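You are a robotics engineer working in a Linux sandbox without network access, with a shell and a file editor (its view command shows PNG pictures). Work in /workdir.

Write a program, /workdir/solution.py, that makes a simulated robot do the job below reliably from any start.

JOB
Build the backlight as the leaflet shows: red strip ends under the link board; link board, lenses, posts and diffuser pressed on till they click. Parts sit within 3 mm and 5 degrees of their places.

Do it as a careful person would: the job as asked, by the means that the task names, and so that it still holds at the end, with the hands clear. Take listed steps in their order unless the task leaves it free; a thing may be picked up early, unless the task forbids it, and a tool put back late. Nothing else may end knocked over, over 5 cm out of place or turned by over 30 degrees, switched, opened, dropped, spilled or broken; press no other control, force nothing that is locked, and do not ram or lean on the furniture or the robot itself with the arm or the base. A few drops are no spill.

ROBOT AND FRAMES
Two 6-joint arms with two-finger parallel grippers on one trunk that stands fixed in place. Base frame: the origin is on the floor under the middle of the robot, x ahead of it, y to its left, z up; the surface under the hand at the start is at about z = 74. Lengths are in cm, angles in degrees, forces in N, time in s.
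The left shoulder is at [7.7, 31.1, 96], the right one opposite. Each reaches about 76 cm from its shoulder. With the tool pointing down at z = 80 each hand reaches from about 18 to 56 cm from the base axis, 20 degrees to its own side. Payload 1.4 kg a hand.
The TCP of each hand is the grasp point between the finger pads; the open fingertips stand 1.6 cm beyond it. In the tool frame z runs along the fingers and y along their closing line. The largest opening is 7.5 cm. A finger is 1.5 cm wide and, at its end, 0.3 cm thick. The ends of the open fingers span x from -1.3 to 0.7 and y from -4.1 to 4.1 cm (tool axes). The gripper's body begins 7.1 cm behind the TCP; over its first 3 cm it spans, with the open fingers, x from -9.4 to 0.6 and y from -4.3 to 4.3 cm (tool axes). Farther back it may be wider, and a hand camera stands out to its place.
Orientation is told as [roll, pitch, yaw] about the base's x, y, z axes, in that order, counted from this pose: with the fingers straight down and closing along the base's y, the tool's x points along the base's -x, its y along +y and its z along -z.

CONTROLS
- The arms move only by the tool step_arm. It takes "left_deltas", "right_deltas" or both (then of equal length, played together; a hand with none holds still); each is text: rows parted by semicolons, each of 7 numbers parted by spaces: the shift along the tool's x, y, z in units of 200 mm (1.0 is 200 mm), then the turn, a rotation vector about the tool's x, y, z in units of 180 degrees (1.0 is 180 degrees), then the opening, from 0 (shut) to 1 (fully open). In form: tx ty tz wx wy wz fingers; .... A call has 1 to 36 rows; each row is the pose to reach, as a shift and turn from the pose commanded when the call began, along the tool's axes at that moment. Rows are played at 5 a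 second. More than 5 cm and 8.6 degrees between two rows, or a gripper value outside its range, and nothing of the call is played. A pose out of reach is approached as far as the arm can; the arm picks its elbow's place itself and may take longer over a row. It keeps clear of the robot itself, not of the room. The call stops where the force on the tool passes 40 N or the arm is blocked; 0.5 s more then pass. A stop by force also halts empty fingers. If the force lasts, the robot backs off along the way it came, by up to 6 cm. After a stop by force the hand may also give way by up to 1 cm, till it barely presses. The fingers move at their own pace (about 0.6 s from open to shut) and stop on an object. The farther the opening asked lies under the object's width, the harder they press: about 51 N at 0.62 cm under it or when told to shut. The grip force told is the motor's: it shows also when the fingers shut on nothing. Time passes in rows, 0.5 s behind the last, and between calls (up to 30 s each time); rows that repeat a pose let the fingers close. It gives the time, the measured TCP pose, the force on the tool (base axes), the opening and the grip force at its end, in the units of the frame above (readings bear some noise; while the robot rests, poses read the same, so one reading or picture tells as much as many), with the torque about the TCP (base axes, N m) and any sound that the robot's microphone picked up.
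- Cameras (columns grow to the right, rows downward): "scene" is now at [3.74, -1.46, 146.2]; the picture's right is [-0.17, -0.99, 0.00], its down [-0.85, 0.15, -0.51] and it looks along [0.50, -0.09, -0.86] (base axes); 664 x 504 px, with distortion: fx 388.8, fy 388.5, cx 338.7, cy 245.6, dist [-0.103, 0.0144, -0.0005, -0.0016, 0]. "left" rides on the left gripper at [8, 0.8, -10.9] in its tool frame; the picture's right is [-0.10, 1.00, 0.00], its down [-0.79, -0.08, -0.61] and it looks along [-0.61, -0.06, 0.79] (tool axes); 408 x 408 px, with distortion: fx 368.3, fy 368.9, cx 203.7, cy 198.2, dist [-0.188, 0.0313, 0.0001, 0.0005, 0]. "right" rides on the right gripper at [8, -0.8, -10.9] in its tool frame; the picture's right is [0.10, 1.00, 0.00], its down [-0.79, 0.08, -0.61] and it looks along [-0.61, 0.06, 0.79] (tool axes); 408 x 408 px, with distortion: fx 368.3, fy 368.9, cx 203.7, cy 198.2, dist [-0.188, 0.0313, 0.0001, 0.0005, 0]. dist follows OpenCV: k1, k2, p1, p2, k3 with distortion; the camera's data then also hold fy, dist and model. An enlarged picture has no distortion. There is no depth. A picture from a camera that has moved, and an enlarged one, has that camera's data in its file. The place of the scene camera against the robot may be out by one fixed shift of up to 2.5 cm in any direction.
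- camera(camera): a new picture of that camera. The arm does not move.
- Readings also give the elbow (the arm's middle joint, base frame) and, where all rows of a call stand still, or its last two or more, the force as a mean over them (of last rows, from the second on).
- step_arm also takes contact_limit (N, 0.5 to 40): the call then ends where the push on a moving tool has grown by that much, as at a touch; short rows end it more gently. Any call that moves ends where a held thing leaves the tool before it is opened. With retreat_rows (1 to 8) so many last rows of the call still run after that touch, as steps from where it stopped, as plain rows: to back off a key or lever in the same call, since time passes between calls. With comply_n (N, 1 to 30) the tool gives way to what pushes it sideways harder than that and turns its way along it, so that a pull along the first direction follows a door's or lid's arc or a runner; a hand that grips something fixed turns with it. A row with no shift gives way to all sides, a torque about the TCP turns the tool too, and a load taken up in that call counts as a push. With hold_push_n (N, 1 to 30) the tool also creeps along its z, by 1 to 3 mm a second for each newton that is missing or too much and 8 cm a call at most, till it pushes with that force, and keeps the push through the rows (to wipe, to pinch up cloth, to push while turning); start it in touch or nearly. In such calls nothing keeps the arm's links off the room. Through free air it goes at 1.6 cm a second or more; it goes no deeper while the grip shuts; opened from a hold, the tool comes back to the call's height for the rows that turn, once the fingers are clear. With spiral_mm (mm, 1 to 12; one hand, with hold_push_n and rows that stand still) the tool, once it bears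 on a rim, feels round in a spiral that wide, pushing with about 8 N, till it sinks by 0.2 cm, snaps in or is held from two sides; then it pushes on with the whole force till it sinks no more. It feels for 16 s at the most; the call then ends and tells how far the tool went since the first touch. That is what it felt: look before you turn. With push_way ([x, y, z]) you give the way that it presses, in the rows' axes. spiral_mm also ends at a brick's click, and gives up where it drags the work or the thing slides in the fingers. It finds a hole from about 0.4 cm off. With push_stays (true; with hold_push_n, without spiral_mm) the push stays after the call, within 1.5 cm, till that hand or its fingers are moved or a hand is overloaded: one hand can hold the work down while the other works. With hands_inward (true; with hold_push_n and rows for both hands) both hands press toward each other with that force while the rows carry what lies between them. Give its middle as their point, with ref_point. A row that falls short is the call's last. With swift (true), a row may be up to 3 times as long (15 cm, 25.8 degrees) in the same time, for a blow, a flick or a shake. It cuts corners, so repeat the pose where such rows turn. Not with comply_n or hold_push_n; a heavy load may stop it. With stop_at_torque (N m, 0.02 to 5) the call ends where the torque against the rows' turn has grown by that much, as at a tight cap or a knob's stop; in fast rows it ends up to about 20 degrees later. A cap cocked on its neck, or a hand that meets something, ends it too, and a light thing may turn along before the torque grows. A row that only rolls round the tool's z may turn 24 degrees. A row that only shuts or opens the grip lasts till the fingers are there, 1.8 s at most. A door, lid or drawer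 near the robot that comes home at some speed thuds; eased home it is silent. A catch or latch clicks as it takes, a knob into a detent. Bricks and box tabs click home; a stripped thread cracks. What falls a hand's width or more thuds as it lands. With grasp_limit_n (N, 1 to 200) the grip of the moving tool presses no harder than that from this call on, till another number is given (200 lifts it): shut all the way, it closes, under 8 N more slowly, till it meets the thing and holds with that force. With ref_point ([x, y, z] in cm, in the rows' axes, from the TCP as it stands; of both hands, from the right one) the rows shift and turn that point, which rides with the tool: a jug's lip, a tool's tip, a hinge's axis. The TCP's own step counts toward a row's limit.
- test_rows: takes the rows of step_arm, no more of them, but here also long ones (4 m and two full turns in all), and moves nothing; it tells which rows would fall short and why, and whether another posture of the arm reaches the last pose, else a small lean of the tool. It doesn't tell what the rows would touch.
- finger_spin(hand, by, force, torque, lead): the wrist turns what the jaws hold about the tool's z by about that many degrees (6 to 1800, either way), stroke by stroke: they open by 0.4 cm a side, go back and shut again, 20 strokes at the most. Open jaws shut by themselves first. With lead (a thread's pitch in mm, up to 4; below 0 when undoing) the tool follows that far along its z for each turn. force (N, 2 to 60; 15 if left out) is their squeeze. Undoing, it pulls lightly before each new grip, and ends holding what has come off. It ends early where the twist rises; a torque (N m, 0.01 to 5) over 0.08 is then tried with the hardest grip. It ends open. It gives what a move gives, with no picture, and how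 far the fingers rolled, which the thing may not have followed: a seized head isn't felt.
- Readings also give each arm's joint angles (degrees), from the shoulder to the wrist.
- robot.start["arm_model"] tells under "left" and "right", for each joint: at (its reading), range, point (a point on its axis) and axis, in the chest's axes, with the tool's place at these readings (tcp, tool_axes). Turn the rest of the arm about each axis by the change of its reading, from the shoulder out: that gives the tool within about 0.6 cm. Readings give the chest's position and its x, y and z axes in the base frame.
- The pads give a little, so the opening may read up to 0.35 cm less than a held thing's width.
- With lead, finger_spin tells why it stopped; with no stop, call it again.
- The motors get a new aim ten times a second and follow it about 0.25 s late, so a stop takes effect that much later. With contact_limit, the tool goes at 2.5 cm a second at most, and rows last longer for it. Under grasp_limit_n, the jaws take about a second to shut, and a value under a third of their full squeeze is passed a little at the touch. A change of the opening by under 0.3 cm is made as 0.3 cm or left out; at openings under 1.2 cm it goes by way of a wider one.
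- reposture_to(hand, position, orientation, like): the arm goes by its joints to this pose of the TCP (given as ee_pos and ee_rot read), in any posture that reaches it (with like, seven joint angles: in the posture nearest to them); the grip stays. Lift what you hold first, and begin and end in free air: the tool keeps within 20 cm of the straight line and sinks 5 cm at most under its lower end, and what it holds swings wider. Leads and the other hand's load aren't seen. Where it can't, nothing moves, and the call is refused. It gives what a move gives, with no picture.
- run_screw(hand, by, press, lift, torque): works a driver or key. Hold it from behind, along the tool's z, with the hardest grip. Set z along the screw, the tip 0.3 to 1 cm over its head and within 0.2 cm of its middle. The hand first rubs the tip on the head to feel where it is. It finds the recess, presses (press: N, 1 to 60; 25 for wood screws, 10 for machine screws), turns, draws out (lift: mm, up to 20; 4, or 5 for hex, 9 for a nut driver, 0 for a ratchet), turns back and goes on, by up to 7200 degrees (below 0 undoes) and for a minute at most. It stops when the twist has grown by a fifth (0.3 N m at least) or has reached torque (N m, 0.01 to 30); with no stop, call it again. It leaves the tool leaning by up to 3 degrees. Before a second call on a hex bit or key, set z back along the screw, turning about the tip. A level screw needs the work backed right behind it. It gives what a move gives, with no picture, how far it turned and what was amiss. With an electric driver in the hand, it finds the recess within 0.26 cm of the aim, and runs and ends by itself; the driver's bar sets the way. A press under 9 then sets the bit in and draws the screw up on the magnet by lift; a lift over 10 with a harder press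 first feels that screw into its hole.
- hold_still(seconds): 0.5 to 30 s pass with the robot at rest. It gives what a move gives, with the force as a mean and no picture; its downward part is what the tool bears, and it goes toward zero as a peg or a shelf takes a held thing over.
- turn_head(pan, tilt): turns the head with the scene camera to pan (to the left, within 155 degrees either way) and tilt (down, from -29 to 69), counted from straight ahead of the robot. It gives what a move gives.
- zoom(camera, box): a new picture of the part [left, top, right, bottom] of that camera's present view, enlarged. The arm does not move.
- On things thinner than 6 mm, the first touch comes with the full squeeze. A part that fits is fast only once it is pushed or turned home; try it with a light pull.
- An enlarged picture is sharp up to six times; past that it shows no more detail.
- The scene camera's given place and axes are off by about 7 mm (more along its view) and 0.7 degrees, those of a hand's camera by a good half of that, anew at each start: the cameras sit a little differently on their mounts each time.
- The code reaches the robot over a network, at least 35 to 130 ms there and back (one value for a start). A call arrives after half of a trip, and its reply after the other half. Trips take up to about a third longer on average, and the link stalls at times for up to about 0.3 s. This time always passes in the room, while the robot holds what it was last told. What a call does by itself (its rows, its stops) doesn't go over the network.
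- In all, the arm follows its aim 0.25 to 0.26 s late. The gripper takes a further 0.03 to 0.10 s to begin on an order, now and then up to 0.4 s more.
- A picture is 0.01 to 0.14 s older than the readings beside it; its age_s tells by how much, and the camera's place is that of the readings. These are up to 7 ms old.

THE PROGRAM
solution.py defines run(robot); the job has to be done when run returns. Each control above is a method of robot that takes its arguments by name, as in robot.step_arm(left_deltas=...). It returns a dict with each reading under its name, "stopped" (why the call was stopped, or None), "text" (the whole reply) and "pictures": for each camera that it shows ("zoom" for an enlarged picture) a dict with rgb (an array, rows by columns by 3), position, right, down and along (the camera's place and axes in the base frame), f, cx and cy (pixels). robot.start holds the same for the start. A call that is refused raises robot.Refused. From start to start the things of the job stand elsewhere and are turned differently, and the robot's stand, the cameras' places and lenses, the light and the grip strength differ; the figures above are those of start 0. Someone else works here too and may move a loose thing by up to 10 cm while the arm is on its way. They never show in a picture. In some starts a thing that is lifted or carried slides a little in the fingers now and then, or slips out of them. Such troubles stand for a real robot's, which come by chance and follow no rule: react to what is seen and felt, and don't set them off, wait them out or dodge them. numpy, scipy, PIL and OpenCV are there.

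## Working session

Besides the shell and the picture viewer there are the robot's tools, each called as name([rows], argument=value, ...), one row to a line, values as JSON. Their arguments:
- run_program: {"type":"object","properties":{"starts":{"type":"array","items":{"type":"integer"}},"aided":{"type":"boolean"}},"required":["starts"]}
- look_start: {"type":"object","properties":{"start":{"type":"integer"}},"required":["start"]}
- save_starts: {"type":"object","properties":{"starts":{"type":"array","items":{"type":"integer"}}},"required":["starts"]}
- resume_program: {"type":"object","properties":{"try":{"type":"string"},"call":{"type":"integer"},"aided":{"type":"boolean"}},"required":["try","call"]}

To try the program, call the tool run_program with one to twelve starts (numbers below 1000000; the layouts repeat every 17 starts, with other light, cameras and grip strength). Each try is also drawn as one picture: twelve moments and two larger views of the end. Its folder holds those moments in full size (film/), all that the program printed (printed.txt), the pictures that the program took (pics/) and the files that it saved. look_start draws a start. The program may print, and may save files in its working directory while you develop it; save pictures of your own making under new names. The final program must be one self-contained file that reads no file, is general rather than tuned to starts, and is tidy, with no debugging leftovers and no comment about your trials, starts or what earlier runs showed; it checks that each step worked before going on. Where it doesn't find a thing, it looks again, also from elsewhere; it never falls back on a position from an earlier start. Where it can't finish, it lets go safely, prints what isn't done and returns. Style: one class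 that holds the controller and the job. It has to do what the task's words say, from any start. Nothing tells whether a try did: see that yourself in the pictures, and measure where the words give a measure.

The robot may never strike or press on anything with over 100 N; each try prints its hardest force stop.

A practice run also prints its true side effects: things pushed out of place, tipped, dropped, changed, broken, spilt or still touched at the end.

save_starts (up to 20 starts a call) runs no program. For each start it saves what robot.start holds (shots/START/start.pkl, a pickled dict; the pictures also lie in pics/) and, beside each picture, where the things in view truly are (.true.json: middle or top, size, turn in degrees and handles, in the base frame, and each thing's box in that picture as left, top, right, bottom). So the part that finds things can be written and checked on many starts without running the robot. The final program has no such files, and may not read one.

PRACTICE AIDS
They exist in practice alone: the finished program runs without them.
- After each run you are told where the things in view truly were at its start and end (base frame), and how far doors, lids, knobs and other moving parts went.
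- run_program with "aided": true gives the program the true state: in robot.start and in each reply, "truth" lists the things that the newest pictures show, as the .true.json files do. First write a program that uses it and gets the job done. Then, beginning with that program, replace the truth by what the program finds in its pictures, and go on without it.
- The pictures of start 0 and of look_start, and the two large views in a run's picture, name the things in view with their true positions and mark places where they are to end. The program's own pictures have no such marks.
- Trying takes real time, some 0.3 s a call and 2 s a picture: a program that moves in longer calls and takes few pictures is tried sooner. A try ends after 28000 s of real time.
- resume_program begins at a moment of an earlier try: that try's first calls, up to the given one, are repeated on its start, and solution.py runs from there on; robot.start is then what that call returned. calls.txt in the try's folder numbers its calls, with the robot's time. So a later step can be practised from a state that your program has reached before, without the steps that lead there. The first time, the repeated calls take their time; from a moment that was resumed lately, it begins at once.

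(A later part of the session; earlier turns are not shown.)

View /tmp/a.png

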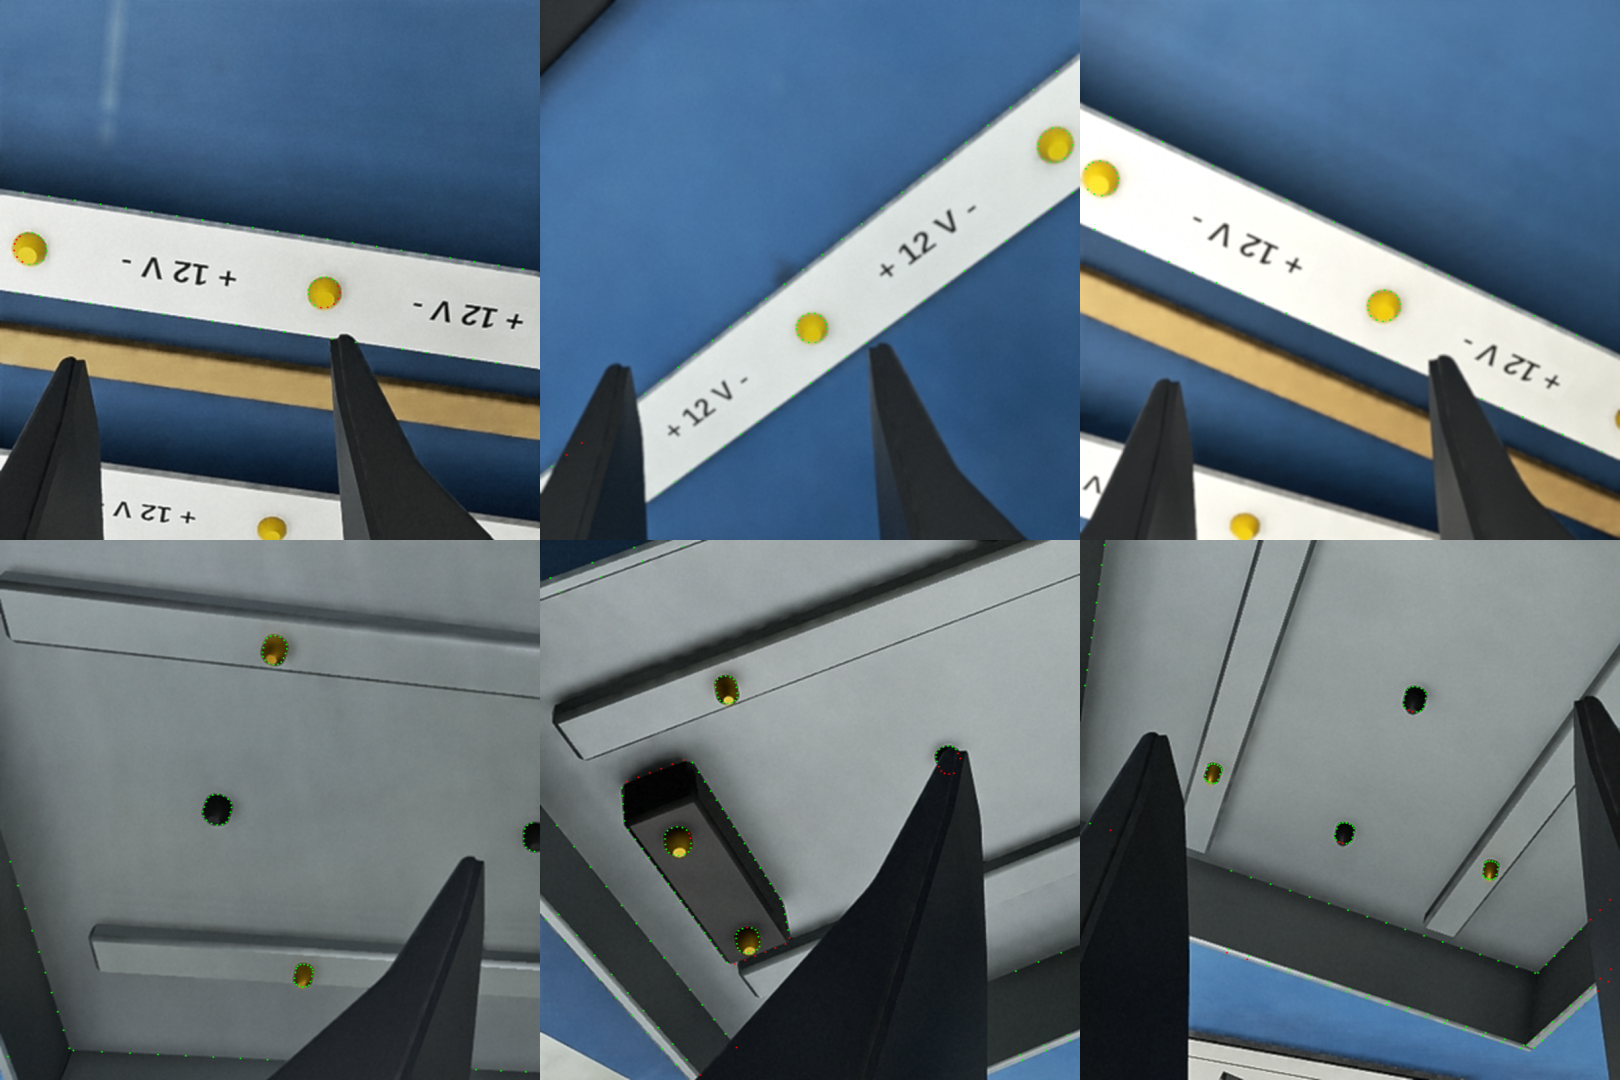

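```bash
cd /workdir; ls -la . src dev; cat src/p1_geom.py
```

```text
.:
total 80
drwxr-xr-x  9 agent agent  4096 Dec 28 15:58 .
drwxr-xr-x 22 root  root   4096 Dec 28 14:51 ..
drwxr-xr-x  2 agent agent  4096 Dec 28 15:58 __pycache__
drwxr-xr-x  2 agent agent  4096 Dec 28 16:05 dev
drwxr-xr-x  2 agent agent  4096 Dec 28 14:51 pics
drwxr-xr-x 25 agent agent  4096 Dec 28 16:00 runs
drwxr-xr-x 19 agent agent  4096 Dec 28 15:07 shots
-rw-r--r--  1 agent agent 38754 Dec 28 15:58 solution.py
drwxr-xr-x  2 agent agent  4096 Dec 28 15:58 src
drwxr-xr-x  3 agent agent  4096 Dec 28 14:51 start0

dev:
total 148
drwxr-xr-x 2 agent agent 4096 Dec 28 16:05 .
drwxr-xr-x 9 agent agent 4096 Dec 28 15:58 ..
-rw-r--r-- 1 agent agent  360 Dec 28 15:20 a1.py
-rw-r--r-- 1 agent agent 2017 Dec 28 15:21 a2.py
-rw-r--r-- 1 agent agent  613 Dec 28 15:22 a3.py
-rw-r--r-- 1 agent agent  997 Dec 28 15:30 a4.py
-rw-r--r-- 1 agent agent 2697 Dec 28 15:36 a5.py
-rw-r--r-- 1 agent agent 2602 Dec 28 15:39 a6.py
-rw-r--r-- 1 agent agent 1032 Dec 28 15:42 a7.py
-rw-r--r-- 1 agent agent  893 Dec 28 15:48 a8.py
-rw-r--r-- 1 agent agent  885 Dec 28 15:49 a9.py
-rw-r--r-- 1 agent agent 1493 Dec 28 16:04 b1.py
-rw-r--r-- 1 agent agent  578 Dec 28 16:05 b2.py
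-rw-r--r-- 1 agent agent 2674 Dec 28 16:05 b3.py
-rw-r--r-- 1 agent agent   60 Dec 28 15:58 devhead.py
-rw-r--r-- 1 agent agent 1452 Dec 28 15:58 devlib.py
-rw-r--r-- 1 agent agent 1116 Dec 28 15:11 e1.py
-rw-r--r-- 1 agent agent 1324 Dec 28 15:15 e2.py
-rw-r--r-- 1 agent agent 3527 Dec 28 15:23 e3.py
-rw-r--r-- 1 agent agent 1679 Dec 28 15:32 e4.py
-rw-r--r-- 1 agent agent 2411 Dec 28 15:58 e5.py
-rw-r--r-- 1 agent agent 3262 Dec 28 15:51 fitpar.py
-rw-r--r-- 1 agent agent 1037 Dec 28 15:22 k0.py
-rw-r--r-- 1 agent agent  782 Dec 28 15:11 kin0.py
-rw-r--r-- 1 agent agent 1610 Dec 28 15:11 lib0.py
-rw-r--r-- 1 agent agent 2544 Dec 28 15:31 lib1.py
-rwxr-xr-x 1 agent agent  136 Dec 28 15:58 mk.sh
-rw-r--r-- 1 agent agent 3570 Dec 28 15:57 models.py
-rw-r--r-- 1 agent agent 1169 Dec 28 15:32 mont.py
-rw-r--r-- 1 agent agent 1165 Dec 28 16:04 off.py
-rw-r--r-- 1 agent agent 1662 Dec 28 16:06 par.json
-rw-r--r-- 1 agent agent 1253 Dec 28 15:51 t1.py
-rw-r--r-- 1 agent agent 1885 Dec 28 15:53 t2.py
-rw-r--r-- 1 agent agent 1657 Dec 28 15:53 t3.py
-rw-r--r-- 1 agent agent  850 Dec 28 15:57 t4.py
-rw-r--r-- 1 agent agent 1699 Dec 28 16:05 t5.py
-rw-r--r-- 1 agent agent 2110 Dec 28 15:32 v0.py

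src:
total 48
drwxr-xr-x 2 agent agent  4096 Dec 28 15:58 .
drwxr-xr-x 9 agent agent  4096 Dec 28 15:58 ..
-rw-r--r-- 1 agent agent 16932 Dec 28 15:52 p1_geom.py
-rw-r--r-- 1 agent agent  3799 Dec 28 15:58 p2_models.py
-rw-r--r-- 1 agent agent 14405 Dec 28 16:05 p3_base.py
"""Builds the backlight of the leaflet with two soft arms and three cameras.

Lengths are in cm, angles in degrees, forces in N; a pose is a 4 x 4 matrix.
"""
import itertools
from types import SimpleNamespace as Record

import cv2
import numpy as np
from scipy.spatial.transform import Rotation

cv2.setNumThreads(1)

# ---------------------------------------------------------------- geometry

X, Y, Z = np.eye(3)
DOWN = np.diag([-1.0, 1.0, -1.0])


def spin(vector):
    """Rotation matrix of a rotation vector in degrees."""
    return cv2.Rodrigues(np.radians(np.asarray(vector, float)))[0]


def spin_of(matrix):
    return Rotation.from_matrix(matrix[:3, :3]).as_rotvec(degrees=True)


def pose(place=(0, 0, 0), axes=np.eye(3)):
    matrix = np.eye(4)
    matrix[:3, :3], matrix[:3, 3] = axes, place
    return matrix


def inverse(matrix):
    return pose(-matrix[:3, 3] @ matrix[:3, :3], matrix[:3, :3].T)


def carry(matrix, points):
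    return np.asarray(points, float) @ matrix[:3, :3].T + matrix[:3, 3]


def nudged(matrix, twist):
    """The pose shifted, and turned about its own origin, along its parent's axes."""
    return pose(matrix[:3, 3] + twist[:3], spin(twist[3:]) @ matrix[:3, :3])


def shifted(matrix, shift):
    return pose(matrix[:3, 3] + shift, matrix[:3, :3])


def norm(vectors):
    return np.linalg.norm(vectors, axis=-1)


def unit(vectors):
    return vectors / (norm(vectors)[..., None] + 1e-12)


def angle(a, b):
    return np.degrees(np.arccos(np.clip(unit(a) @ unit(b), -1, 1)))


def heading(vector):
    return np.degrees(np.arctan2(vector[1], vector[0]))


def swing(a, b):
    """The smallest rotation that takes direction a to direction b."""
    return spin(unit(np.cross(a, b) + 1e-9 * X) * angle(a, b))


def twist_columns(axes, origin, point):
    """Shift of a point and turn, for one degree about each of the axes (rows)."""
    return np.hstack([np.radians(np.cross(axes, point - origin)), axes]).T


# ---------------------------------------------------------------- the arms

SIDE = {"left": -1, "right": 1}
JOINT_LOW = np.array([-148, -88, 17, -88, 2, -118.0])
JOINT_HIGH = np.array([173, 118, 175, 88, 178, 118.0])
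UPPER_ARM, FOREARM, WRIST, HAND = 26.4, np.array([24.5, 0, 6]), 7.4, np.array([-4.4, 0, -16.63])


def shoulder(hand):
    return np.array([6.0, -30.0 * SIDE[hand], 96.0])


def linkage(hand, joints):
    """A point on each joint's axis, the axes, and the tool's pose."""
    side = SIDE[hand]
    base = spin(side * joints[0] * Z)
    upper = base @ spin(joints[1] * Y)
    fore = upper @ spin((joints[2] - 90) * Y)
    wrist = fore @ spin((joints[3] - 90) * Y)
    tool = wrist @ spin(side * (90 - joints[4]) * X) @ spin(-side * joints[5] * Z)
    points = np.cumsum([shoulder(hand), 2 * base[:, 0], UPPER_ARM * upper[:, 2], fore @ FOREARM,
                        -WRIST * wrist[:, 2], np.zeros(3)], axis=0)
    axes = np.array([side * Z, base[:, 1], base[:, 1], base[:, 1], -side * wrist[:, 0], -side * tool[:, 2]])
    return points, axes, pose(points[-1] + tool @ HAND, tool @ DOWN)


def forward(hand, joints):
    return linkage(hand, joints)[2]


def solve_joints(hand, tools):
    """Joint angles for one tool pose or many; out of reach the elbow comes out under its limit."""
    side = SIDE[hand]
    axes = tools[..., :3, :3] @ DOWN
    x, y, z = np.moveaxis(tools[..., :3, 3] - axes @ HAND - shoulder(hand), -1, 0)
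    azimuth = np.arctan2(y, x)
    cos, sin = np.cos(azimuth)[..., None], np.sin(azimuth)[..., None]
    ahead = cos * axes[..., 0, :] + sin * axes[..., 1, :]
    across = cos * axes[..., 1, :] - sin * axes[..., 0, :]
    pitch = np.arctan2(ahead[..., 2], axes[..., 2, 2])
    lean = -np.arcsin(np.clip(across[..., 2], -1, 1))
    roll = np.arctan2(across[..., 0], across[..., 1])
    out, up = np.hypot(x, y) - 2 + WRIST * np.sin(pitch), z + WRIST * np.cos(pitch)
    fore = norm(FOREARM)
    bend = np.arccos(np.clip((out ** 2 + up ** 2 - UPPER_ARM ** 2 - fore ** 2) / (2 * UPPER_ARM * fore), -1, 1))
    second = np.arctan2(out, up) - np.arctan2(fore * np.sin(bend), UPPER_ARM + fore * np.cos(bend))
    third = bend + np.arctan2(FOREARM[2], FOREARM[0])
    return np.degrees(np.stack([side * azimuth, second, third, pitch + np.pi - second - third,
                                np.pi / 2 - side * lean, -side * roll], axis=-1))


def joint_margin(joints):
    return np.minimum(joints - JOINT_LOW, JOINT_HIGH - joints).min(axis=-1)


def weight_torques(hand, joints):
    """Rough torque of the arm's own weight about each joint, in N m."""
    points, axes, tool = linkage(hand, joints)
    middles = [*(points[1:4] + points[2:5]) / 2, tool[:3, 3] - 11 * tool[:3, 2]]
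    torques = np.zeros(6)
    for middle, mass, joints_above in zip(middles, (1.5, 1.0, 0.4, 0.8), (2, 3, 4, 6)):
        arms = np.cross(middle - points[:joints_above], -Z)
        torques[:joints_above] += 0.0981 * mass * (arms * axes[:joints_above]).sum(axis=1)
    return torques


# ---------------------------------------------------------------- shapes

# How the logarithm of red, green and blue grows outward across a solid's outline.
ANY, DARK, LIGHT = (0, 0, 0), (0.58, 0.58, 0.58), (-0.9, -0.4, 0)
YELLOW, RED, GREEN = (-0.5, -0.3, 0.8), (-0.8, 0.5, 0.3), (0.7, -0.7, 0.3)


def solid(lower, upper, shade=None, creases=False, shortest=0.0, step=0.3):
    """A convex body between two rings of corners, with sample points on its edges.

    Without a shade it only hides what lies behind it.
    """
    lower, upper = np.array(lower, float), np.array(upper, float)
    count = len(lower)
    middle = (lower.mean(axis=0) + upper.mean(axis=0)) / 2
    next_lower, next_upper = np.roll(lower, -1, axis=0), np.roll(upper, -1, axis=0)
    normals = unit(np.vstack([np.cross(next_upper - lower, upper - next_lower)]
                             + [np.cross(ring[1] - ring[0], ring[2] - ring[1]) for ring in (lower, upper)]))
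    anchors = np.vstack([lower, lower[0], upper[0]])
    normals *= np.sign(((anchors - middle) * normals).sum(axis=1))[:, None]
    rows = []
    for i in range(count if shade else 0):
        for a, b, face, sharp in ((lower[i], next_lower[i], count, creases),
                                  (upper[i], next_upper[i], count + 1, creases),
                                  (lower[i], upper[i], (i - 1) % count, creases and count == 4)):
            length = norm(b - a)
            pieces = int(length / step + 0.987) if length > shortest else 0
            for k in range(pieces):
                rows.append([*(a + (b - a) * (k + 0.5) / pieces), *((b - a) / length),
                             *normals[i], *normals[face], *shade, sharp])
    corners = np.vstack([lower, upper])
    return Record(edges=np.array(rows).reshape(-1, 16), normals=normals, offsets=(corners @ normals.T).max(axis=0),
                  corners=corners, middle=middle, radius=norm(corners - middle).max())


def box(xs, ys, zs, *style, **options):
    rings = [[(xs[i], ys[j], z) for i, j in ((0, 0), (1, 0), (1, 1), (0, 1))] for z in zs]
    return solid(*rings, *style, **options)


def cone(x, y, zs, radii, *style, sides=14, **options):
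    turns = np.arange(sides) * 2 * np.pi / sides
    rings = [np.c_[x + r * np.cos(turns), y + r * np.sin(turns), np.full(sides, z)] for z, r in zip(zs, radii)]
    return solid(*rings, *style, **options)


def span(middle, half):
    return middle - half, middle + half


def shape(solids):
    return Record(solids=solids, edges=np.vstack([s.edges for s in solids]),
                  corners=np.vstack([s.corners for s in solids]))


def hidden_by(body, eye, points):
    """Which points the solids of a shape hide from the eye (all in the shape's frame)."""
    sights = eye - points
    lengths = norm(sights)
    sights = sights / lengths[:, None]
    hidden = np.zeros(len(points), bool)
    for piece in body.solids:
        near = np.flatnonzero(norm(np.cross(piece.middle - points, sights)) < piece.radius)
        if not len(near):
            continue
        room = piece.offsets - 0.012 - points[near] @ piece.normals.T
        rate = sights[near] @ piece.normals.T
        rate[abs(rate) < 1e-9] = 1e-9
        enter = np.where(rate < 0, room / rate, 0).max(axis=1)
        leave = np.where(rate > 0, room / rate, lengths[near, None]).min(axis=1)
        hidden[near] |= leave > np.maximum(enter, 0)
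    return hidden


# ---------------------------------------------------------------- pictures

def prepare(picture):
    """A picture with its lens data, and the logarithm of its colours for finding edges."""
    axes = np.array([picture["right"], picture["down"], picture["along"]], float).T
    u, _, v = np.linalg.svd(axes)
    rgb = np.asarray(picture["rgb"], np.float32)
    smooth = cv2.GaussianBlur(rgb, (0, 0), 0.6) + 40
    return Record(rgb=rgb, smooth=smooth, tone=np.log(smooth), told=pose(picture["position"], u @ v),
                  focal=np.array([picture["f"], picture.get("fy", picture["f"])]),
                  centre=np.array([picture["cx"], picture["cy"]]), size=np.array(rgb.shape[1::-1]),
                  dist=np.array(picture.get("dist", np.zeros(5)), float))


def project(picture, points):
    """Pixels of points given in the camera's frame."""
    flat = np.clip(points[..., :2] / np.maximum(points[..., 2:], 0.1), -1.2, 1.2)
    x, y = flat[..., 0], flat[..., 1]
    k1, k2, p1, p2, _ = picture.dist
    r2 = x * x + y * y
    gain = 1 + k1 * r2 + k2 * r2 * r2
    bent = np.stack([x * gain + 2 * p1 * x * y + p2 * (r2 + 2 * x * x),
                     y * gain + p1 * (r2 + 2 * y * y) + 2 * p2 * x * y], axis=-1)
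    return bent * picture.focal + picture.centre


def inside(picture, pixels, border=3):
    return ((pixels > border) & (pixels < picture.size - 1 - border)).all(axis=-1)


def sample(image, pixels):
    return cv2.remap(image, pixels.astype(np.float32), None, cv2.INTER_LINEAR, borderMode=cv2.BORDER_REPLICATE)


def outline(picture, camera, body, where, screens=(), border=3):
    """The visible edge points of a shape: pixels, outward normals, shades, and their motion per twist."""
    eye = carry(inverse(where), camera[:3, 3])
    edges = body.edges
    sight = unit(eye - edges[:, :3])
    first, second = (sight * edges[:, 6:9]).sum(axis=1), (sight * edges[:, 9:12]).sum(axis=1)
    rim = (first > 0) != (second > 0)
    index = np.flatnonzero(rim | ((np.minimum(first, second) > 0.2) & (edges[:, 15] > 0)))
    view = inverse(camera)
    index = index[inside(picture, project(picture, carry(view @ where, edges[index, :3])), border)]
    for screen, place in [(body, where), *screens]:
        back = inverse(place)
        index = index[~hidden_by(screen, carry(back, camera[:3, 3]), carry(back @ where, edges[index, :3]))]
    edges, rim = edges[index], rim[index]
    points = carry(where, edges[:, :3])
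    pixels = project(picture, carry(view, points))
    slope = np.stack([project(picture, carry(view, points + 0.01 * axis)) - pixels for axis in (X, Y, Z)], -1) * 100
    tangent = unit(np.einsum("nij,nj->ni", slope, edges[:, 3:6] @ where[:3, :3].T))
    normal = tangent[:, ::-1] * (1, -1)
    outward = np.einsum("nij,nj->ni", slope, (edges[:, 6:9] + edges[:, 9:12]) @ where[:3, :3].T)
    normal *= np.where((normal * outward).sum(axis=1) < 0, -1, 1)[:, None]
    turning = np.radians(np.cross((points - where[:3, 3])[:, None], slope))
    return Record(index=index, pixels=pixels, normal=normal, rim=rim, shade=edges[:, 12:15] * rim[:, None],
                  motion=np.concatenate([slope, turning], axis=2))


def rough_match(picture, line, spread):
    """Best twist on a lattice over the likely ones, and the spread that the lattice leaves."""
    pick = np.unique(np.linspace(0, len(line.pixels) - 1, 140).astype(int))
    pixels, normal, shade, motion = line.pixels[pick], line.normal[pick], line.shade[pick], line.motion[pick]
    root = np.linalg.cholesky(spread + 1e-10 * np.eye(6))
    power, ways = np.linalg.eigh(root.T @ np.einsum("nij,nik->jk", motion, motion) @ root / len(pick))
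    reach, ways = np.sqrt(np.maximum(power, 1e-9)), root @ ways
    step = 1.5
    while np.prod(2 * (3 * reach / step + 0.3).astype(int) + 1.0) > 14000:
        step *= 1.15
    counts = (3 * reach / step + 0.3).astype(int)
    lattice = np.stack(np.meshgrid(*[np.arange(-n, n + 1) * step / r for n, r in zip(counts, reach)]), -1).reshape(-1, 6)
    lattice = lattice[norm(lattice) < 3.3]
    twists = lattice @ ways.T
    spots = pixels.astype(np.float32) + (twists @ motion.reshape(-1, 6).T).astype(np.float32).reshape(len(twists), -1, 2)
    cell = max(1.0, 0.6 * step)
    low = np.clip(spots.min(axis=(0, 1)), 0, picture.size - 2) - cell
    cells = ((np.clip(spots.max(axis=(0, 1)), 1, picture.size) - low) / cell).astype(int) + 3
    cell, cells = (cell, cells) if cells.prod() < 20000 else (2 * cell, cells // 2 + 2)
    grid = low + cell * np.stack(np.meshgrid(np.arange(cells[0]), np.arange(cells[1])), -1)
    smooth = sample(cv2.GaussianBlur(picture.tone, (0, 0), 0.5 * step), grid)
    down, right = (g.reshape(-1, 3) * max(step, 2.5) / cell for g in np.gradient(smooth, axis=(0, 1)))
    nx, ny = normal.astype(np.float32).T[:, :, None]
    signed = np.hstack([shade * nx, shade * ny]).astype(np.float32) @ np.hstack([right, down]).T
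    tensor = np.stack([right * right, 2 * right * down, down * down]).sum(axis=2)
    response = np.where(shade.any(axis=1)[:, None], signed, np.sqrt(abs(np.hstack([nx * nx, nx * ny, ny * ny]) @ tensor)))
    response = np.clip(response, -0.05, None)
    response /= abs(response) + 0.15
    response[:, ~inside(picture, grid).ravel()] = 0.1
    at = np.clip((spots - low.astype(np.float32)) / cell + 0.5, 0, cells - 1).astype(np.int32)
    score = response[np.arange(len(pick)), at[..., 1] * cells[0] + at[..., 0]].mean(axis=1)
    best = np.argmax(score - 0.004 * (lattice ** 2).sum(axis=1))
    return twists[best], (ways * np.minimum(1, 0.55 * step / reach) ** 2) @ ways.T, step


def edge_offsets(picture, line, width):
    """How far outward of each outline point its edge lies, and how clear that edge is."""
    steps = np.arange(-5, 5.1, 0.5)
    profile = sample(picture.smooth, line.pixels[:, None] + steps[:, None] * line.normal[:, None])
    profile /= profile.mean(axis=1, keepdims=True)
    change, steps = profile[:, 2:] - profile[:, :-2], steps[1:-1]
    response = np.where(line.shade.any(axis=1)[:, None], (change * line.shade[:, None]).sum(axis=2), norm(change))
    before, middle, after = response[:, :-2], response[:, 1:-1], response[:, 2:]
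    merit = np.where((middle >= before) & (middle > after), np.sqrt(np.maximum(middle, 0)), 0)
    merit *= np.exp(-0.5 * (steps[1:-1] / width) ** 2)
    at = np.arange(len(merit)), merit.argmax(axis=1)
    bend = np.minimum(before[at] + after[at] - 2 * middle[at], -1e-6)
    offsets = steps[1:-1][at[1]] + 0.5 * np.clip(0.5 * (before[at] - after[at]) / bend, -0.5, 0.5)
    return offsets, np.clip((middle[at] - 0.012) / 0.04, 0, 1) * (merit[at] > 0)


def match(picture, camera, body, where, spread, screens=()):
    """Lays a shape on the edges in a picture, starting from a pose with a given spread.

    Gives the twist to the best pose, the information that the picture holds
    about it, and the share of the outline that found an edge.
    """
    twist, left = np.zeros(6), spread
    for _ in range(4):
        line = outline(picture, camera, body, nudged(where, twist), screens)
        if len(line.pixels) < 8:
            return None
        change, left, step = rough_match(picture, line, left)
        twist = twist + change
        if step < 1.6:
            break
    prior = np.linalg.inv(spread + 1e-10 * np.eye(6))
    for width in (2.5, 1.8, 1.3, 1.0):
        line = outline(picture, camera, body, nudged(where, twist), screens)
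        if len(line.pixels) < 8:
            return None
        offsets, clear = edge_offsets(picture, line, width)
        # The seventh unknown is how much blur swells the whole outline.
        rows = np.c_[np.einsum("ni,nij->nj", line.normal, line.motion), line.rim]
        misses = offsets
        for _ in range(3):
            weights = clear / (1 + (misses / (0.5 * width)) ** 2) * min(2.0, 200 / len(rows))
            normal_matrix, pull = rows.T @ (rows * weights[:, None]), rows.T @ (weights * offsets)
            normal_matrix[6, 6] += 1 / 0.35 ** 2
            change = np.linalg.solve(normal_matrix + np.pad(prior, (0, 1)), pull - np.r_[prior @ twist, 0])
            misses = offsets - rows @ change
        twist = twist + change[:6]
    information = normal_matrix[:6, :6] - np.outer(normal_matrix[6, :6], normal_matrix[6, :6]) / normal_matrix[6, 6]
    found = clear * (abs(misses) < 1.0) * (abs(offsets) < 1.8)
    return Record(twist=twist, information=information, share=found.mean(), count=len(found), found=found,
                  surprise=twist @ prior @ twist, line=line, offsets=offsets, weights=weights, rows=rows)
```

```bash
cd /workdir; cat src/p2_models.py; cat src/p3_base.py
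```

```text
# ---------------------------------------------------------------- the parts
# Every part has its origin under its middle. The pan's socket is at its -x
# end and its label on its -y side; a strip's red end is at its -x end.

TABLE = 74.0
PAN_FLOOR, PAN_TOP, RIB_TOP, SOCKET_TOP = 0.42, 3.2, 1.1, 1.8
RIB_Y, RIB_PINS, SOCKET_X, SOCKET_Y = 4.21, (-8.52, 7.04), -10.83, 1.7
POST_PINS = (-5.0, 1.82, 8.64)
STRIP_HOLES, STRIP_LEDS, STRIP_TOP = (-8.09, 7.49), (-5.58, -0.34, 4.88, 10.08), 0.2
FINGER_TIP = 1.6
PAD = np.array([(0.66, FINGER_TIP), (-0.5, FINGER_TIP), (-2.43, -0.8), (0.68, -0.8)])


def frame_sides(length, width, thickness):
    for side in (1, -1):
        yield span(0, length / 2), (side * (width / 2 - thickness), side * width / 2)
        yield (side * (length / 2 - thickness), side * length / 2), span(0, width / 2)


def hole(x, y, z, radius):
    return cone(x, y, span(z, 0.001), (radius, radius), DARK, shortest=0.05)


def pan_shape():
    solids = [box(span(SOCKET_X, 0.74), span(0, 2.44), (PAN_FLOOR, SOCKET_TOP), DARK)]
    for xs, ys in frame_sides(27, 17, 0.24):
        wall = box(xs, ys, (PAN_FLOOR, PAN_TOP - 0.01), DARK, shortest=5, step=0.7)
        wall.edges = wall.edges[(abs(wall.edges[:, :3]) < (13.49, 8.49, 1)).all(axis=1)]
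        solids += [wall, box(xs, ys, (PAN_TOP - 0.01, PAN_TOP), LIGHT, shortest=5, step=0.7)]
    for side in (1, -1):
        solids.append(box((-11.6, 11.2), span(side * RIB_Y, 0.55), (PAN_FLOOR, RIB_TOP)))
        solids.append(cone(SOCKET_X, side * SOCKET_Y, (SOCKET_TOP, SOCKET_TOP + 0.4), (0.22, 0.21), YELLOW))
        solids += [cone(x, side * RIB_Y, (RIB_TOP, RIB_TOP + 0.4), (0.17, 0.16), YELLOW) for x in RIB_PINS]
    return shape(solids + [cone(x, 0, (PAN_FLOOR, PAN_FLOOR + 0.4), (0.23, 0.23), DARK) for x in POST_PINS])


def strip_shape():
    return shape([box(span(0, 11.5), span(0, 0.9), (0, STRIP_TOP), LIGHT, shortest=1, step=0.45),
                  box((-11.46, -9.96), span(0, 0.82), (STRIP_TOP, 0.7), RED)]
                 + [hole(x, 0, STRIP_TOP, 0.27) for x in STRIP_HOLES]
                 + [cone(x, 0, (STRIP_TOP, STRIP_TOP + 0.15), (0.28, 0.27), YELLOW) for x in STRIP_LEDS])


def board_shape():
    return shape([box(span(0, 0.8), span(0, 5.1), (0, 0.3), GREEN, shortest=1)]
                 + [box(span(0, 0.75), span(y, 0.86), (0.3, 1.1), LIGHT, creases=True) for y in (-4.18, 0, 4.18)]
                 + [hole(0, y, 0.3, 0.29) for y in (-SOCKET_Y, SOCKET_Y)])


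def lens_shape():
    return shape([cone(0, 0, (0, 0.82), (0.9, 0.9), ANY, creases=True, sides=32),
                  cone(0, 0, (0.82, 1.05), (0.87, 0.5), sides=12)])


def post_shape():
    return shape([cone(0, 0, (0, 1.22), (0.65, 0.65), LIGHT, sides=24, step=0.15),
                  cone(0, 0, (1.22, 2.7), (0.45, 0.16), LIGHT, step=0.15)])


def diffuser_shape():
    return shape([box(span(0, 12.74), span(0, 7.74), (1.09, 1.1), LIGHT, step=0.7)]
                 + [box(xs, ys, (0, 2), DARK, shortest=5, step=0.7) for xs, ys in frame_sides(27.8, 17.8, 1.16)])


def finger_shape(side):
    """One finger, with the origin on the tool's z axis when it is shut."""
    def ring(z, back, thickness, front=0.67):
        return [(front, 0, z), (front, side * thickness, z), (back, side * 0.6 * thickness, z), (back, 0, z)]
    end = solid(ring(-0.8, -2.43, 0.68), ring(FINGER_TIP, -0.5, 0.27), DARK, step=0.12)
    end.edges = end.edges[end.edges[:, 2] > -0.7]
    return shape([end, solid(ring(-7.5, -8, 3.7, 0.75), ring(-0.7, -2.5, 0.75, 0.75))])


SHAPES = {"pan": pan_shape(), "strip": strip_shape(), "board": board_shape(), "lens": lens_shape(),
          "post": post_shape(), "diffuser": diffuser_shape()}
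FINGERS = {side: finger_shape(side) for side in (1, -1)}
PALM = shape([box((-9.4, 1.2), span(0, 12), (-10, -6.3))])


# ---------------------------------------------------------------- the robot

FULL_OPENING = 7.5
STIFFNESS = np.array([1.3, 1.25, 1.5, 0.2, 0.2, 0.2])      # N m per degree
STICTION = np.array([0.18, 0.7, 0.55, 0.33, 0.28, 0.4])    # degrees that a joint trails its aim
# A joint truly stands off its reading by an offset, by flex under weight, by backlash, and by a drifting rest.
JOINT_ERROR_MEAN = np.array([[0] * 6, [0, 0.05, 0.05, 0.38, 0.2, 0], [0.13, 0.04, 0, 0.02, 0.05, 0.06], [0] * 6])
JOINT_ERROR_SPREAD = np.array([[0.7, 0.7, 0.9, 1.7, 1.4, 2.0], [0.01, 0.03, 0.08, 0.2, 0.5, 0.3],
                               [0.06, 0.03, 0.03, 0.04, 0.05, 0.06], [0.08, 0.06, 0.06, 0.12, 0.12, 0.15]])
PARKED = {"left": pose((24, 44, 100), spin(30 * Z) @ DOWN), "right": pose((22, -48, 100), spin(-40 * Z) @ DOWN)}
SIGHT = np.array([-0.45, 0.0, 0.89])    # tool axes: where a hand camera sees well, just ahead of the fingers


class Backlight:
    """Controller and job. One Kalman filter holds the errors of arms and cameras and the poses of all parts."""

    def __init__(self, robot):
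        self.robot = robot
        self.reply = robot.start
        self.covariance = np.zeros((0, 0))
        self.nodes = []
        self.head = None
        self.arms = {hand: self.new_arm(hand) for hand in SIDE}

    def note(self, text):
        print(f"{self.reply['time_s']:6.0f} s  {text}")

    # ------------------------------------------------------------ what is known

    def new_node(self, kind, covariance, **fields):
        old, size = len(self.covariance), len(covariance)
        self.covariance = np.pad(self.covariance, (0, size))
        self.covariance[old:, old:] = covariance
        node = Record(kind=kind, slots=np.arange(old, old + size), **fields)
        self.nodes.append(node)
        return node

    def new_thing(self, kind, local, spread, parent=None):
        return self.new_node(kind, np.diag(np.square(spread)), local=local, parent=parent)

    def new_arm(self, hand):
        tool = self.read_tool(hand)
        joints = solve_joints(hand, tool)
        base = self.new_thing("base", pose(shoulder(hand)), [0.9, 0.4, 0.5, 0.2, 0.6, 0.1])
        arm = self.new_node("arm", np.diag(JOINT_ERROR_SPREAD.ravel() ** 2), hand=hand, parent=base, joints=joints,
                            aim=joints, aim_known=True, errors=JOINT_ERROR_MEAN.copy(), slack=np.zeros(6),
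                            trail=np.array([STICTION, STICTION]), opening=FULL_OPENING, held=None)
        arm.mount = inverse(tool) @ prepare(self.reply["pictures"][hand]).told
        arm.camera = self.new_thing("camera", arm.mount, [0.3] * 3 + [0.35] * 3, arm)
        return arm

    def forget(self, node):
        keep = np.setdiff1d(np.arange(len(self.covariance)), node.slots)
        self.covariance = self.covariance[np.ix_(keep, keep)]
        self.nodes = [other for other in self.nodes if other is not node]
        for other in self.nodes:
            other.slots = np.searchsorted(keep, other.slots)

    def loosen(self, node, spread):
        self.covariance[node.slots, node.slots] += np.square(spread)

    def reattach(self, thing, parent, where, spread):
        """Gives a thing a new parent and a pose (in the base frame) that owes nothing to earlier pictures."""
        thing.parent, thing.local = parent, inverse(self.where(parent)) @ where
        self.covariance[thing.slots, :] = self.covariance[:, thing.slots] = 0
        self.loosen(thing, spread)

    def error_terms(self, arm, joints):
        return np.array([np.ones(6), weight_torques(arm.hand, joints), arm.slack, np.ones(6)])

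    def joint_errors(self, arm, joints):
        return (arm.errors * self.error_terms(arm, joints)).sum(axis=0)

    def footing(self, arm):
        """Takes the arm's nominal poses to true ones."""
        return arm.parent.local @ pose(-shoulder(arm.hand))

    def true_joints(self, arm, tools):
        return solve_joints(arm.hand, inverse(self.footing(arm)) @ tools)

    def motor_joints(self, arm, tool):
        """The joint readings at which the tool truly has this pose."""
        joints = self.true_joints(arm, tool)
        return joints - self.joint_errors(arm, joints)

    def where(self, node):
        if node is None:
            return np.eye(4)
        if node.kind == "arm":
            return self.footing(node) @ forward(node.hand, node.joints + self.joint_errors(node, node.joints))
        return self.where(node.parent) @ node.local

    def sensitivity(self, node, point):
        """How a node moves, as a twist about a point, with each unknown of the filter."""
        rows = np.zeros((6, len(self.covariance)))
        while node is not None:
            if node.kind == "arm":
                points, axes, _ = linkage(node.hand, node.joints + self.joint_errors(node, node.joints))
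                columns = twist_columns(axes, carry(self.footing(node), points), point)
                rows[:, node.slots] = np.hstack([columns * term for term in self.error_terms(node, node.joints)])
            else:
                axes = self.where(node.parent)[:3, :3]
                rows[:3, node.slots[:3]] = axes
                rows[:, node.slots[3:]] = twist_columns(axes.T, self.where(node)[:3, 3], point)
            node = node.parent
        return rows

    def absorb(self, rows, spread, twist, information):
        gain = self.covariance @ rows.T
        change = gain @ np.linalg.solve(spread, twist)
        self.covariance -= gain @ np.linalg.solve(np.eye(len(twist)) + information @ spread, information) @ gain.T
        self.covariance = (self.covariance + self.covariance.T) / 2
        for node in self.nodes:
            if node.kind == "arm":
                node.errors += change[node.slots].reshape(4, 6)
            else:
                node.local = nudged(node.local, change[node.slots])

    # ------------------------------------------------------------ looking

    def things(self, *kinds):
        return [node for node in self.nodes if node.kind in (kinds or SHAPES)]

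    def fingers(self, arm):
        half = self.reply[arm.hand + "_width"] / 2
        return [(FINGERS[side], self.where(arm) @ pose(side * half * Y)) for side in (1, -1)]

    def screens(self, picture, where, reach, but):
        """The shapes that may stand between the camera and a thing."""
        eye = self.where(picture.camera)[:3, 3]
        arm = picture.camera.parent
        found = self.fingers(arm) + [(PALM, self.where(arm))] if arm else []
        for thing in self.things():
            place = self.where(thing)
            apart = norm(np.cross(place[:3, 3] - eye, unit(where[:3, 3] - eye)))
            if thing is not but and apart < reach + norm(SHAPES[thing.kind].corners).max():
                found.append((SHAPES[thing.kind], place))
        return found

    def compare(self, picture, node, doubt=0, body=None, where=None):
        """Matches a node with a picture; doubt is a spread added to its own for this search."""
        finger = body is not None
        body, where = (body, where) if finger else (SHAPES[node.kind], self.where(node))
        camera = self.where(picture.camera) @ picture.turned
        if not inside(picture, project(picture, carry(inverse(camera) @ where, body.edges[::5, :3]))).any():
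            return None
        rows = self.sensitivity(node, where[:3, 3]) - self.sensitivity(picture.camera, where[:3, 3])
        doubt = np.zeros(len(node.slots)) + doubt
        own = rows[:, node.slots] * doubt
        spread = rows @ self.covariance @ rows.T + own @ own.T + np.diag([0.015] * 3 + [0.06] * 3) ** 2
        screens = [] if finger else self.screens(picture, where, norm(body.corners).max(), node)
        fit = match(picture, camera, body, where, spread, screens)
        if fit:
            fit.node, fit.doubt, fit.sensitivity, fit.spread = node, doubt, rows, spread
        return fit

    def observe(self, picture, node, doubt=0, least=0.62, **finger):
        """Takes in what a picture shows of a node. Tells whether it is there, or None where it is out of sight."""
        fit = self.compare(picture, node, doubt, **finger)
        if not fit or fit.count < 24:
            return None
        if fit.share < least or fit.surprise > 30:
            return False
        self.loosen(node, fit.doubt)
        self.absorb(fit.sensitivity, fit.spread, fit.twist, fit.information)
        return True

    def snap(self, arm):
        picture = prepare(self.robot.camera(camera=arm.hand)["pictures"][arm.hand])
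        picture.camera, picture.turned = arm.camera, np.eye(4)
        return picture

    # ------------------------------------------------------------ moving

    def read_tool(self, hand):
        turn = Rotation.from_euler("xyz", self.reply[hand + "_ee_rot"], degrees=True).as_matrix()
        return pose(self.reply[hand + "_ee_pos"], turn @ DOWN)

    def track(self, arm, joints):
        """Takes new joint readings: backlash is taken up, and the drifting errors lose their memory."""
        change = joints - arm.joints
        arm.joints, arm.slack = joints, np.clip(arm.slack - change / 0.2, -1, 1)
        kept = np.exp(-np.minimum(abs(change), 0.5) / 3 - norm(change) / 40)
        slots = arm.slots[-6:]
        arm.errors[-1] *= kept
        self.covariance[slots, :] *= kept[:, None]
        self.covariance[:, slots] *= kept
        self.covariance[slots, slots] += (1 - kept ** 2) * JOINT_ERROR_SPREAD[-1] ** 2

    def play(self, arm, path, **options):
        """Plays joint aims, one to a row. Tells whether all were played."""
        for first in range(0, len(path), 36):
            rows, back = path[first:first + 36], inverse(forward(arm.hand, arm.aim))
            steps = [back @ forward(arm.hand, joints) for joints in rows]
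            text = ";".join(" ".join(f"{number:.6f}" for number in
                                     (*step[:3, 3] / 20, *spin_of(step) / 180, arm.opening / FULL_OPENING))
                            for step in steps)
            self.reply = self.robot.step_arm(**{arm.hand + "_deltas": text}, **options)
            joints = solve_joints(arm.hand, self.read_tool(arm.hand))
            if len(rows) > 1:
                self.track(arm, joints - rows[-1] + rows[-2])
            self.track(arm, joints)
            arm.aim = rows[-1]
            if self.reply["stopped"]:
                self.note(f"{arm.hand} arm stopped: {self.reply['stopped']}")
                arm.aim, arm.aim_known = joints, False
                return False
        return True

    def rows_along(self, arm, corners, pace=1.0):
        """Rows along a line of joint aims, easing in and out."""
        corners = np.array([arm.aim, *corners])
        tools = [forward(arm.hand, joints) for joints in corners]
        lengths = [max(norm(b[:3, 3] - a[:3, 3]) / 4.2, norm(spin_of(inverse(a) @ b)) / 7.4, abs(step).max() / 9, 1e-6)
                   for a, b, step in zip(tools, tools[1:], np.diff(corners, axis=0))]
        along = np.r_[0, np.cumsum(lengths)] / pace
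        count = int(np.ceil(along[-1] + min(2, 3 * along[-1])))
        speeds = np.minimum(1, 0.35 * np.minimum(np.arange(count) + 1, count - np.arange(count)))
        while speeds.sum() < along[-1] and count > 1:
            speeds = np.insert(speeds, len(speeds) // 2, 1)
        marks = np.cumsum(speeds) / speeds.sum() * along[-1]
        return list(np.array([np.interp(marks, along, column) for column in corners.T]).T)

    def reach(self, arm, goal, via=(), pace=1.0, free=True):
        """Brings the joint readings to a goal, aiming past it by what each joint trails."""
        before, last_leg = arm.joints, goal - (via[-1] if len(via) else arm.joints)
        way = (last_leg > 0).astype(int)
        ahead = np.sign(last_leg) * arm.trail[way, range(6)]
        aim = np.where(abs(last_leg) > 0.04, goal + ahead, goal if len(via) else arm.aim)
        rows = self.rows_along(arm, [*via, aim], pace)
        played = self.play(arm, rows + rows[-1:])
        if played and free and not len(via):
            slid = np.flatnonzero((arm.joints - before) * np.sign(last_leg) > 0.08)
            trailed = np.clip((arm.aim - arm.joints) * np.sign(last_leg), -0.5, 2.5 * STICTION)
            arm.trail[way[slid], slid] += 0.6 * (trailed[slid] - arm.trail[way[slid], slid])
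        return played

    def glide(self, arm, tool, pace=0.6, free=True):
        """A straight move of the tool to a true pose."""
        start = self.where(arm)
        count = int(norm(tool[:3, 3] - start[:3, 3]) / 3)
        twist = np.r_[tool[:3, 3] - start[:3, 3], spin_of(tool @ inverse(start))]
        via = [self.motor_joints(arm, nudged(start, twist * k / (count + 1))) for k in range(1, count + 1)]
        return self.reach(arm, self.motor_joints(arm, tool), via, pace, free)

    def travel(self, arm, tool, lowest):
        """Up, across and down to a true pose, with the TCP no lower than given on the way across."""
        start, goal = self.true_joints(arm, np.array([self.where(arm), tool]))
        count = int(abs(goal - start).max() / 6) + 1
        tools = self.footing(arm) @ [forward(arm.hand, joints) for joints in np.linspace(start, goal, count + 1)]
        tools[:, 2, 3] = np.maximum(np.linspace(tools[0, 2, 3], tools[-1, 2, 3], count + 1), lowest)
        via = [self.motor_joints(arm, step) for step in tools]
        via = via[int(tools[0, 2, 3] > lowest + 1e-3):len(via) - int(tool[2, 3] > lowest - 0.3)]
        return self.reach(arm, self.motor_joints(arm, tool), via)

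    def regain_aim(self, arm):
        """After a stop the robot's own aim is unknown; a move by joints, in free air, sets it anew."""
        if not arm.aim_known:
            tool = shifted(forward(arm.hand, arm.joints), 0.5 * Z)
            turn = Rotation.from_matrix(tool[:3, :3] @ DOWN).as_euler("xyz", degrees=True)
            self.reply = self.robot.reposture_to(hand=arm.hand, position=tool[:3, 3].tolist(), orientation=turn.tolist(),
                                                 like=list(self.reply[arm.hand + "_joint angles"]))
            arm.aim, arm.aim_known = solve_joints(arm.hand, tool), True
            self.track(arm, solve_joints(arm.hand, self.read_tool(arm.hand)))

    def grip(self, arm, opening, rows=3):
        arm.opening = float(np.clip(opening, 0, FULL_OPENING))
        self.play(arm, [arm.aim] * rows)
        return self.reply[arm.hand + "_width"]
```

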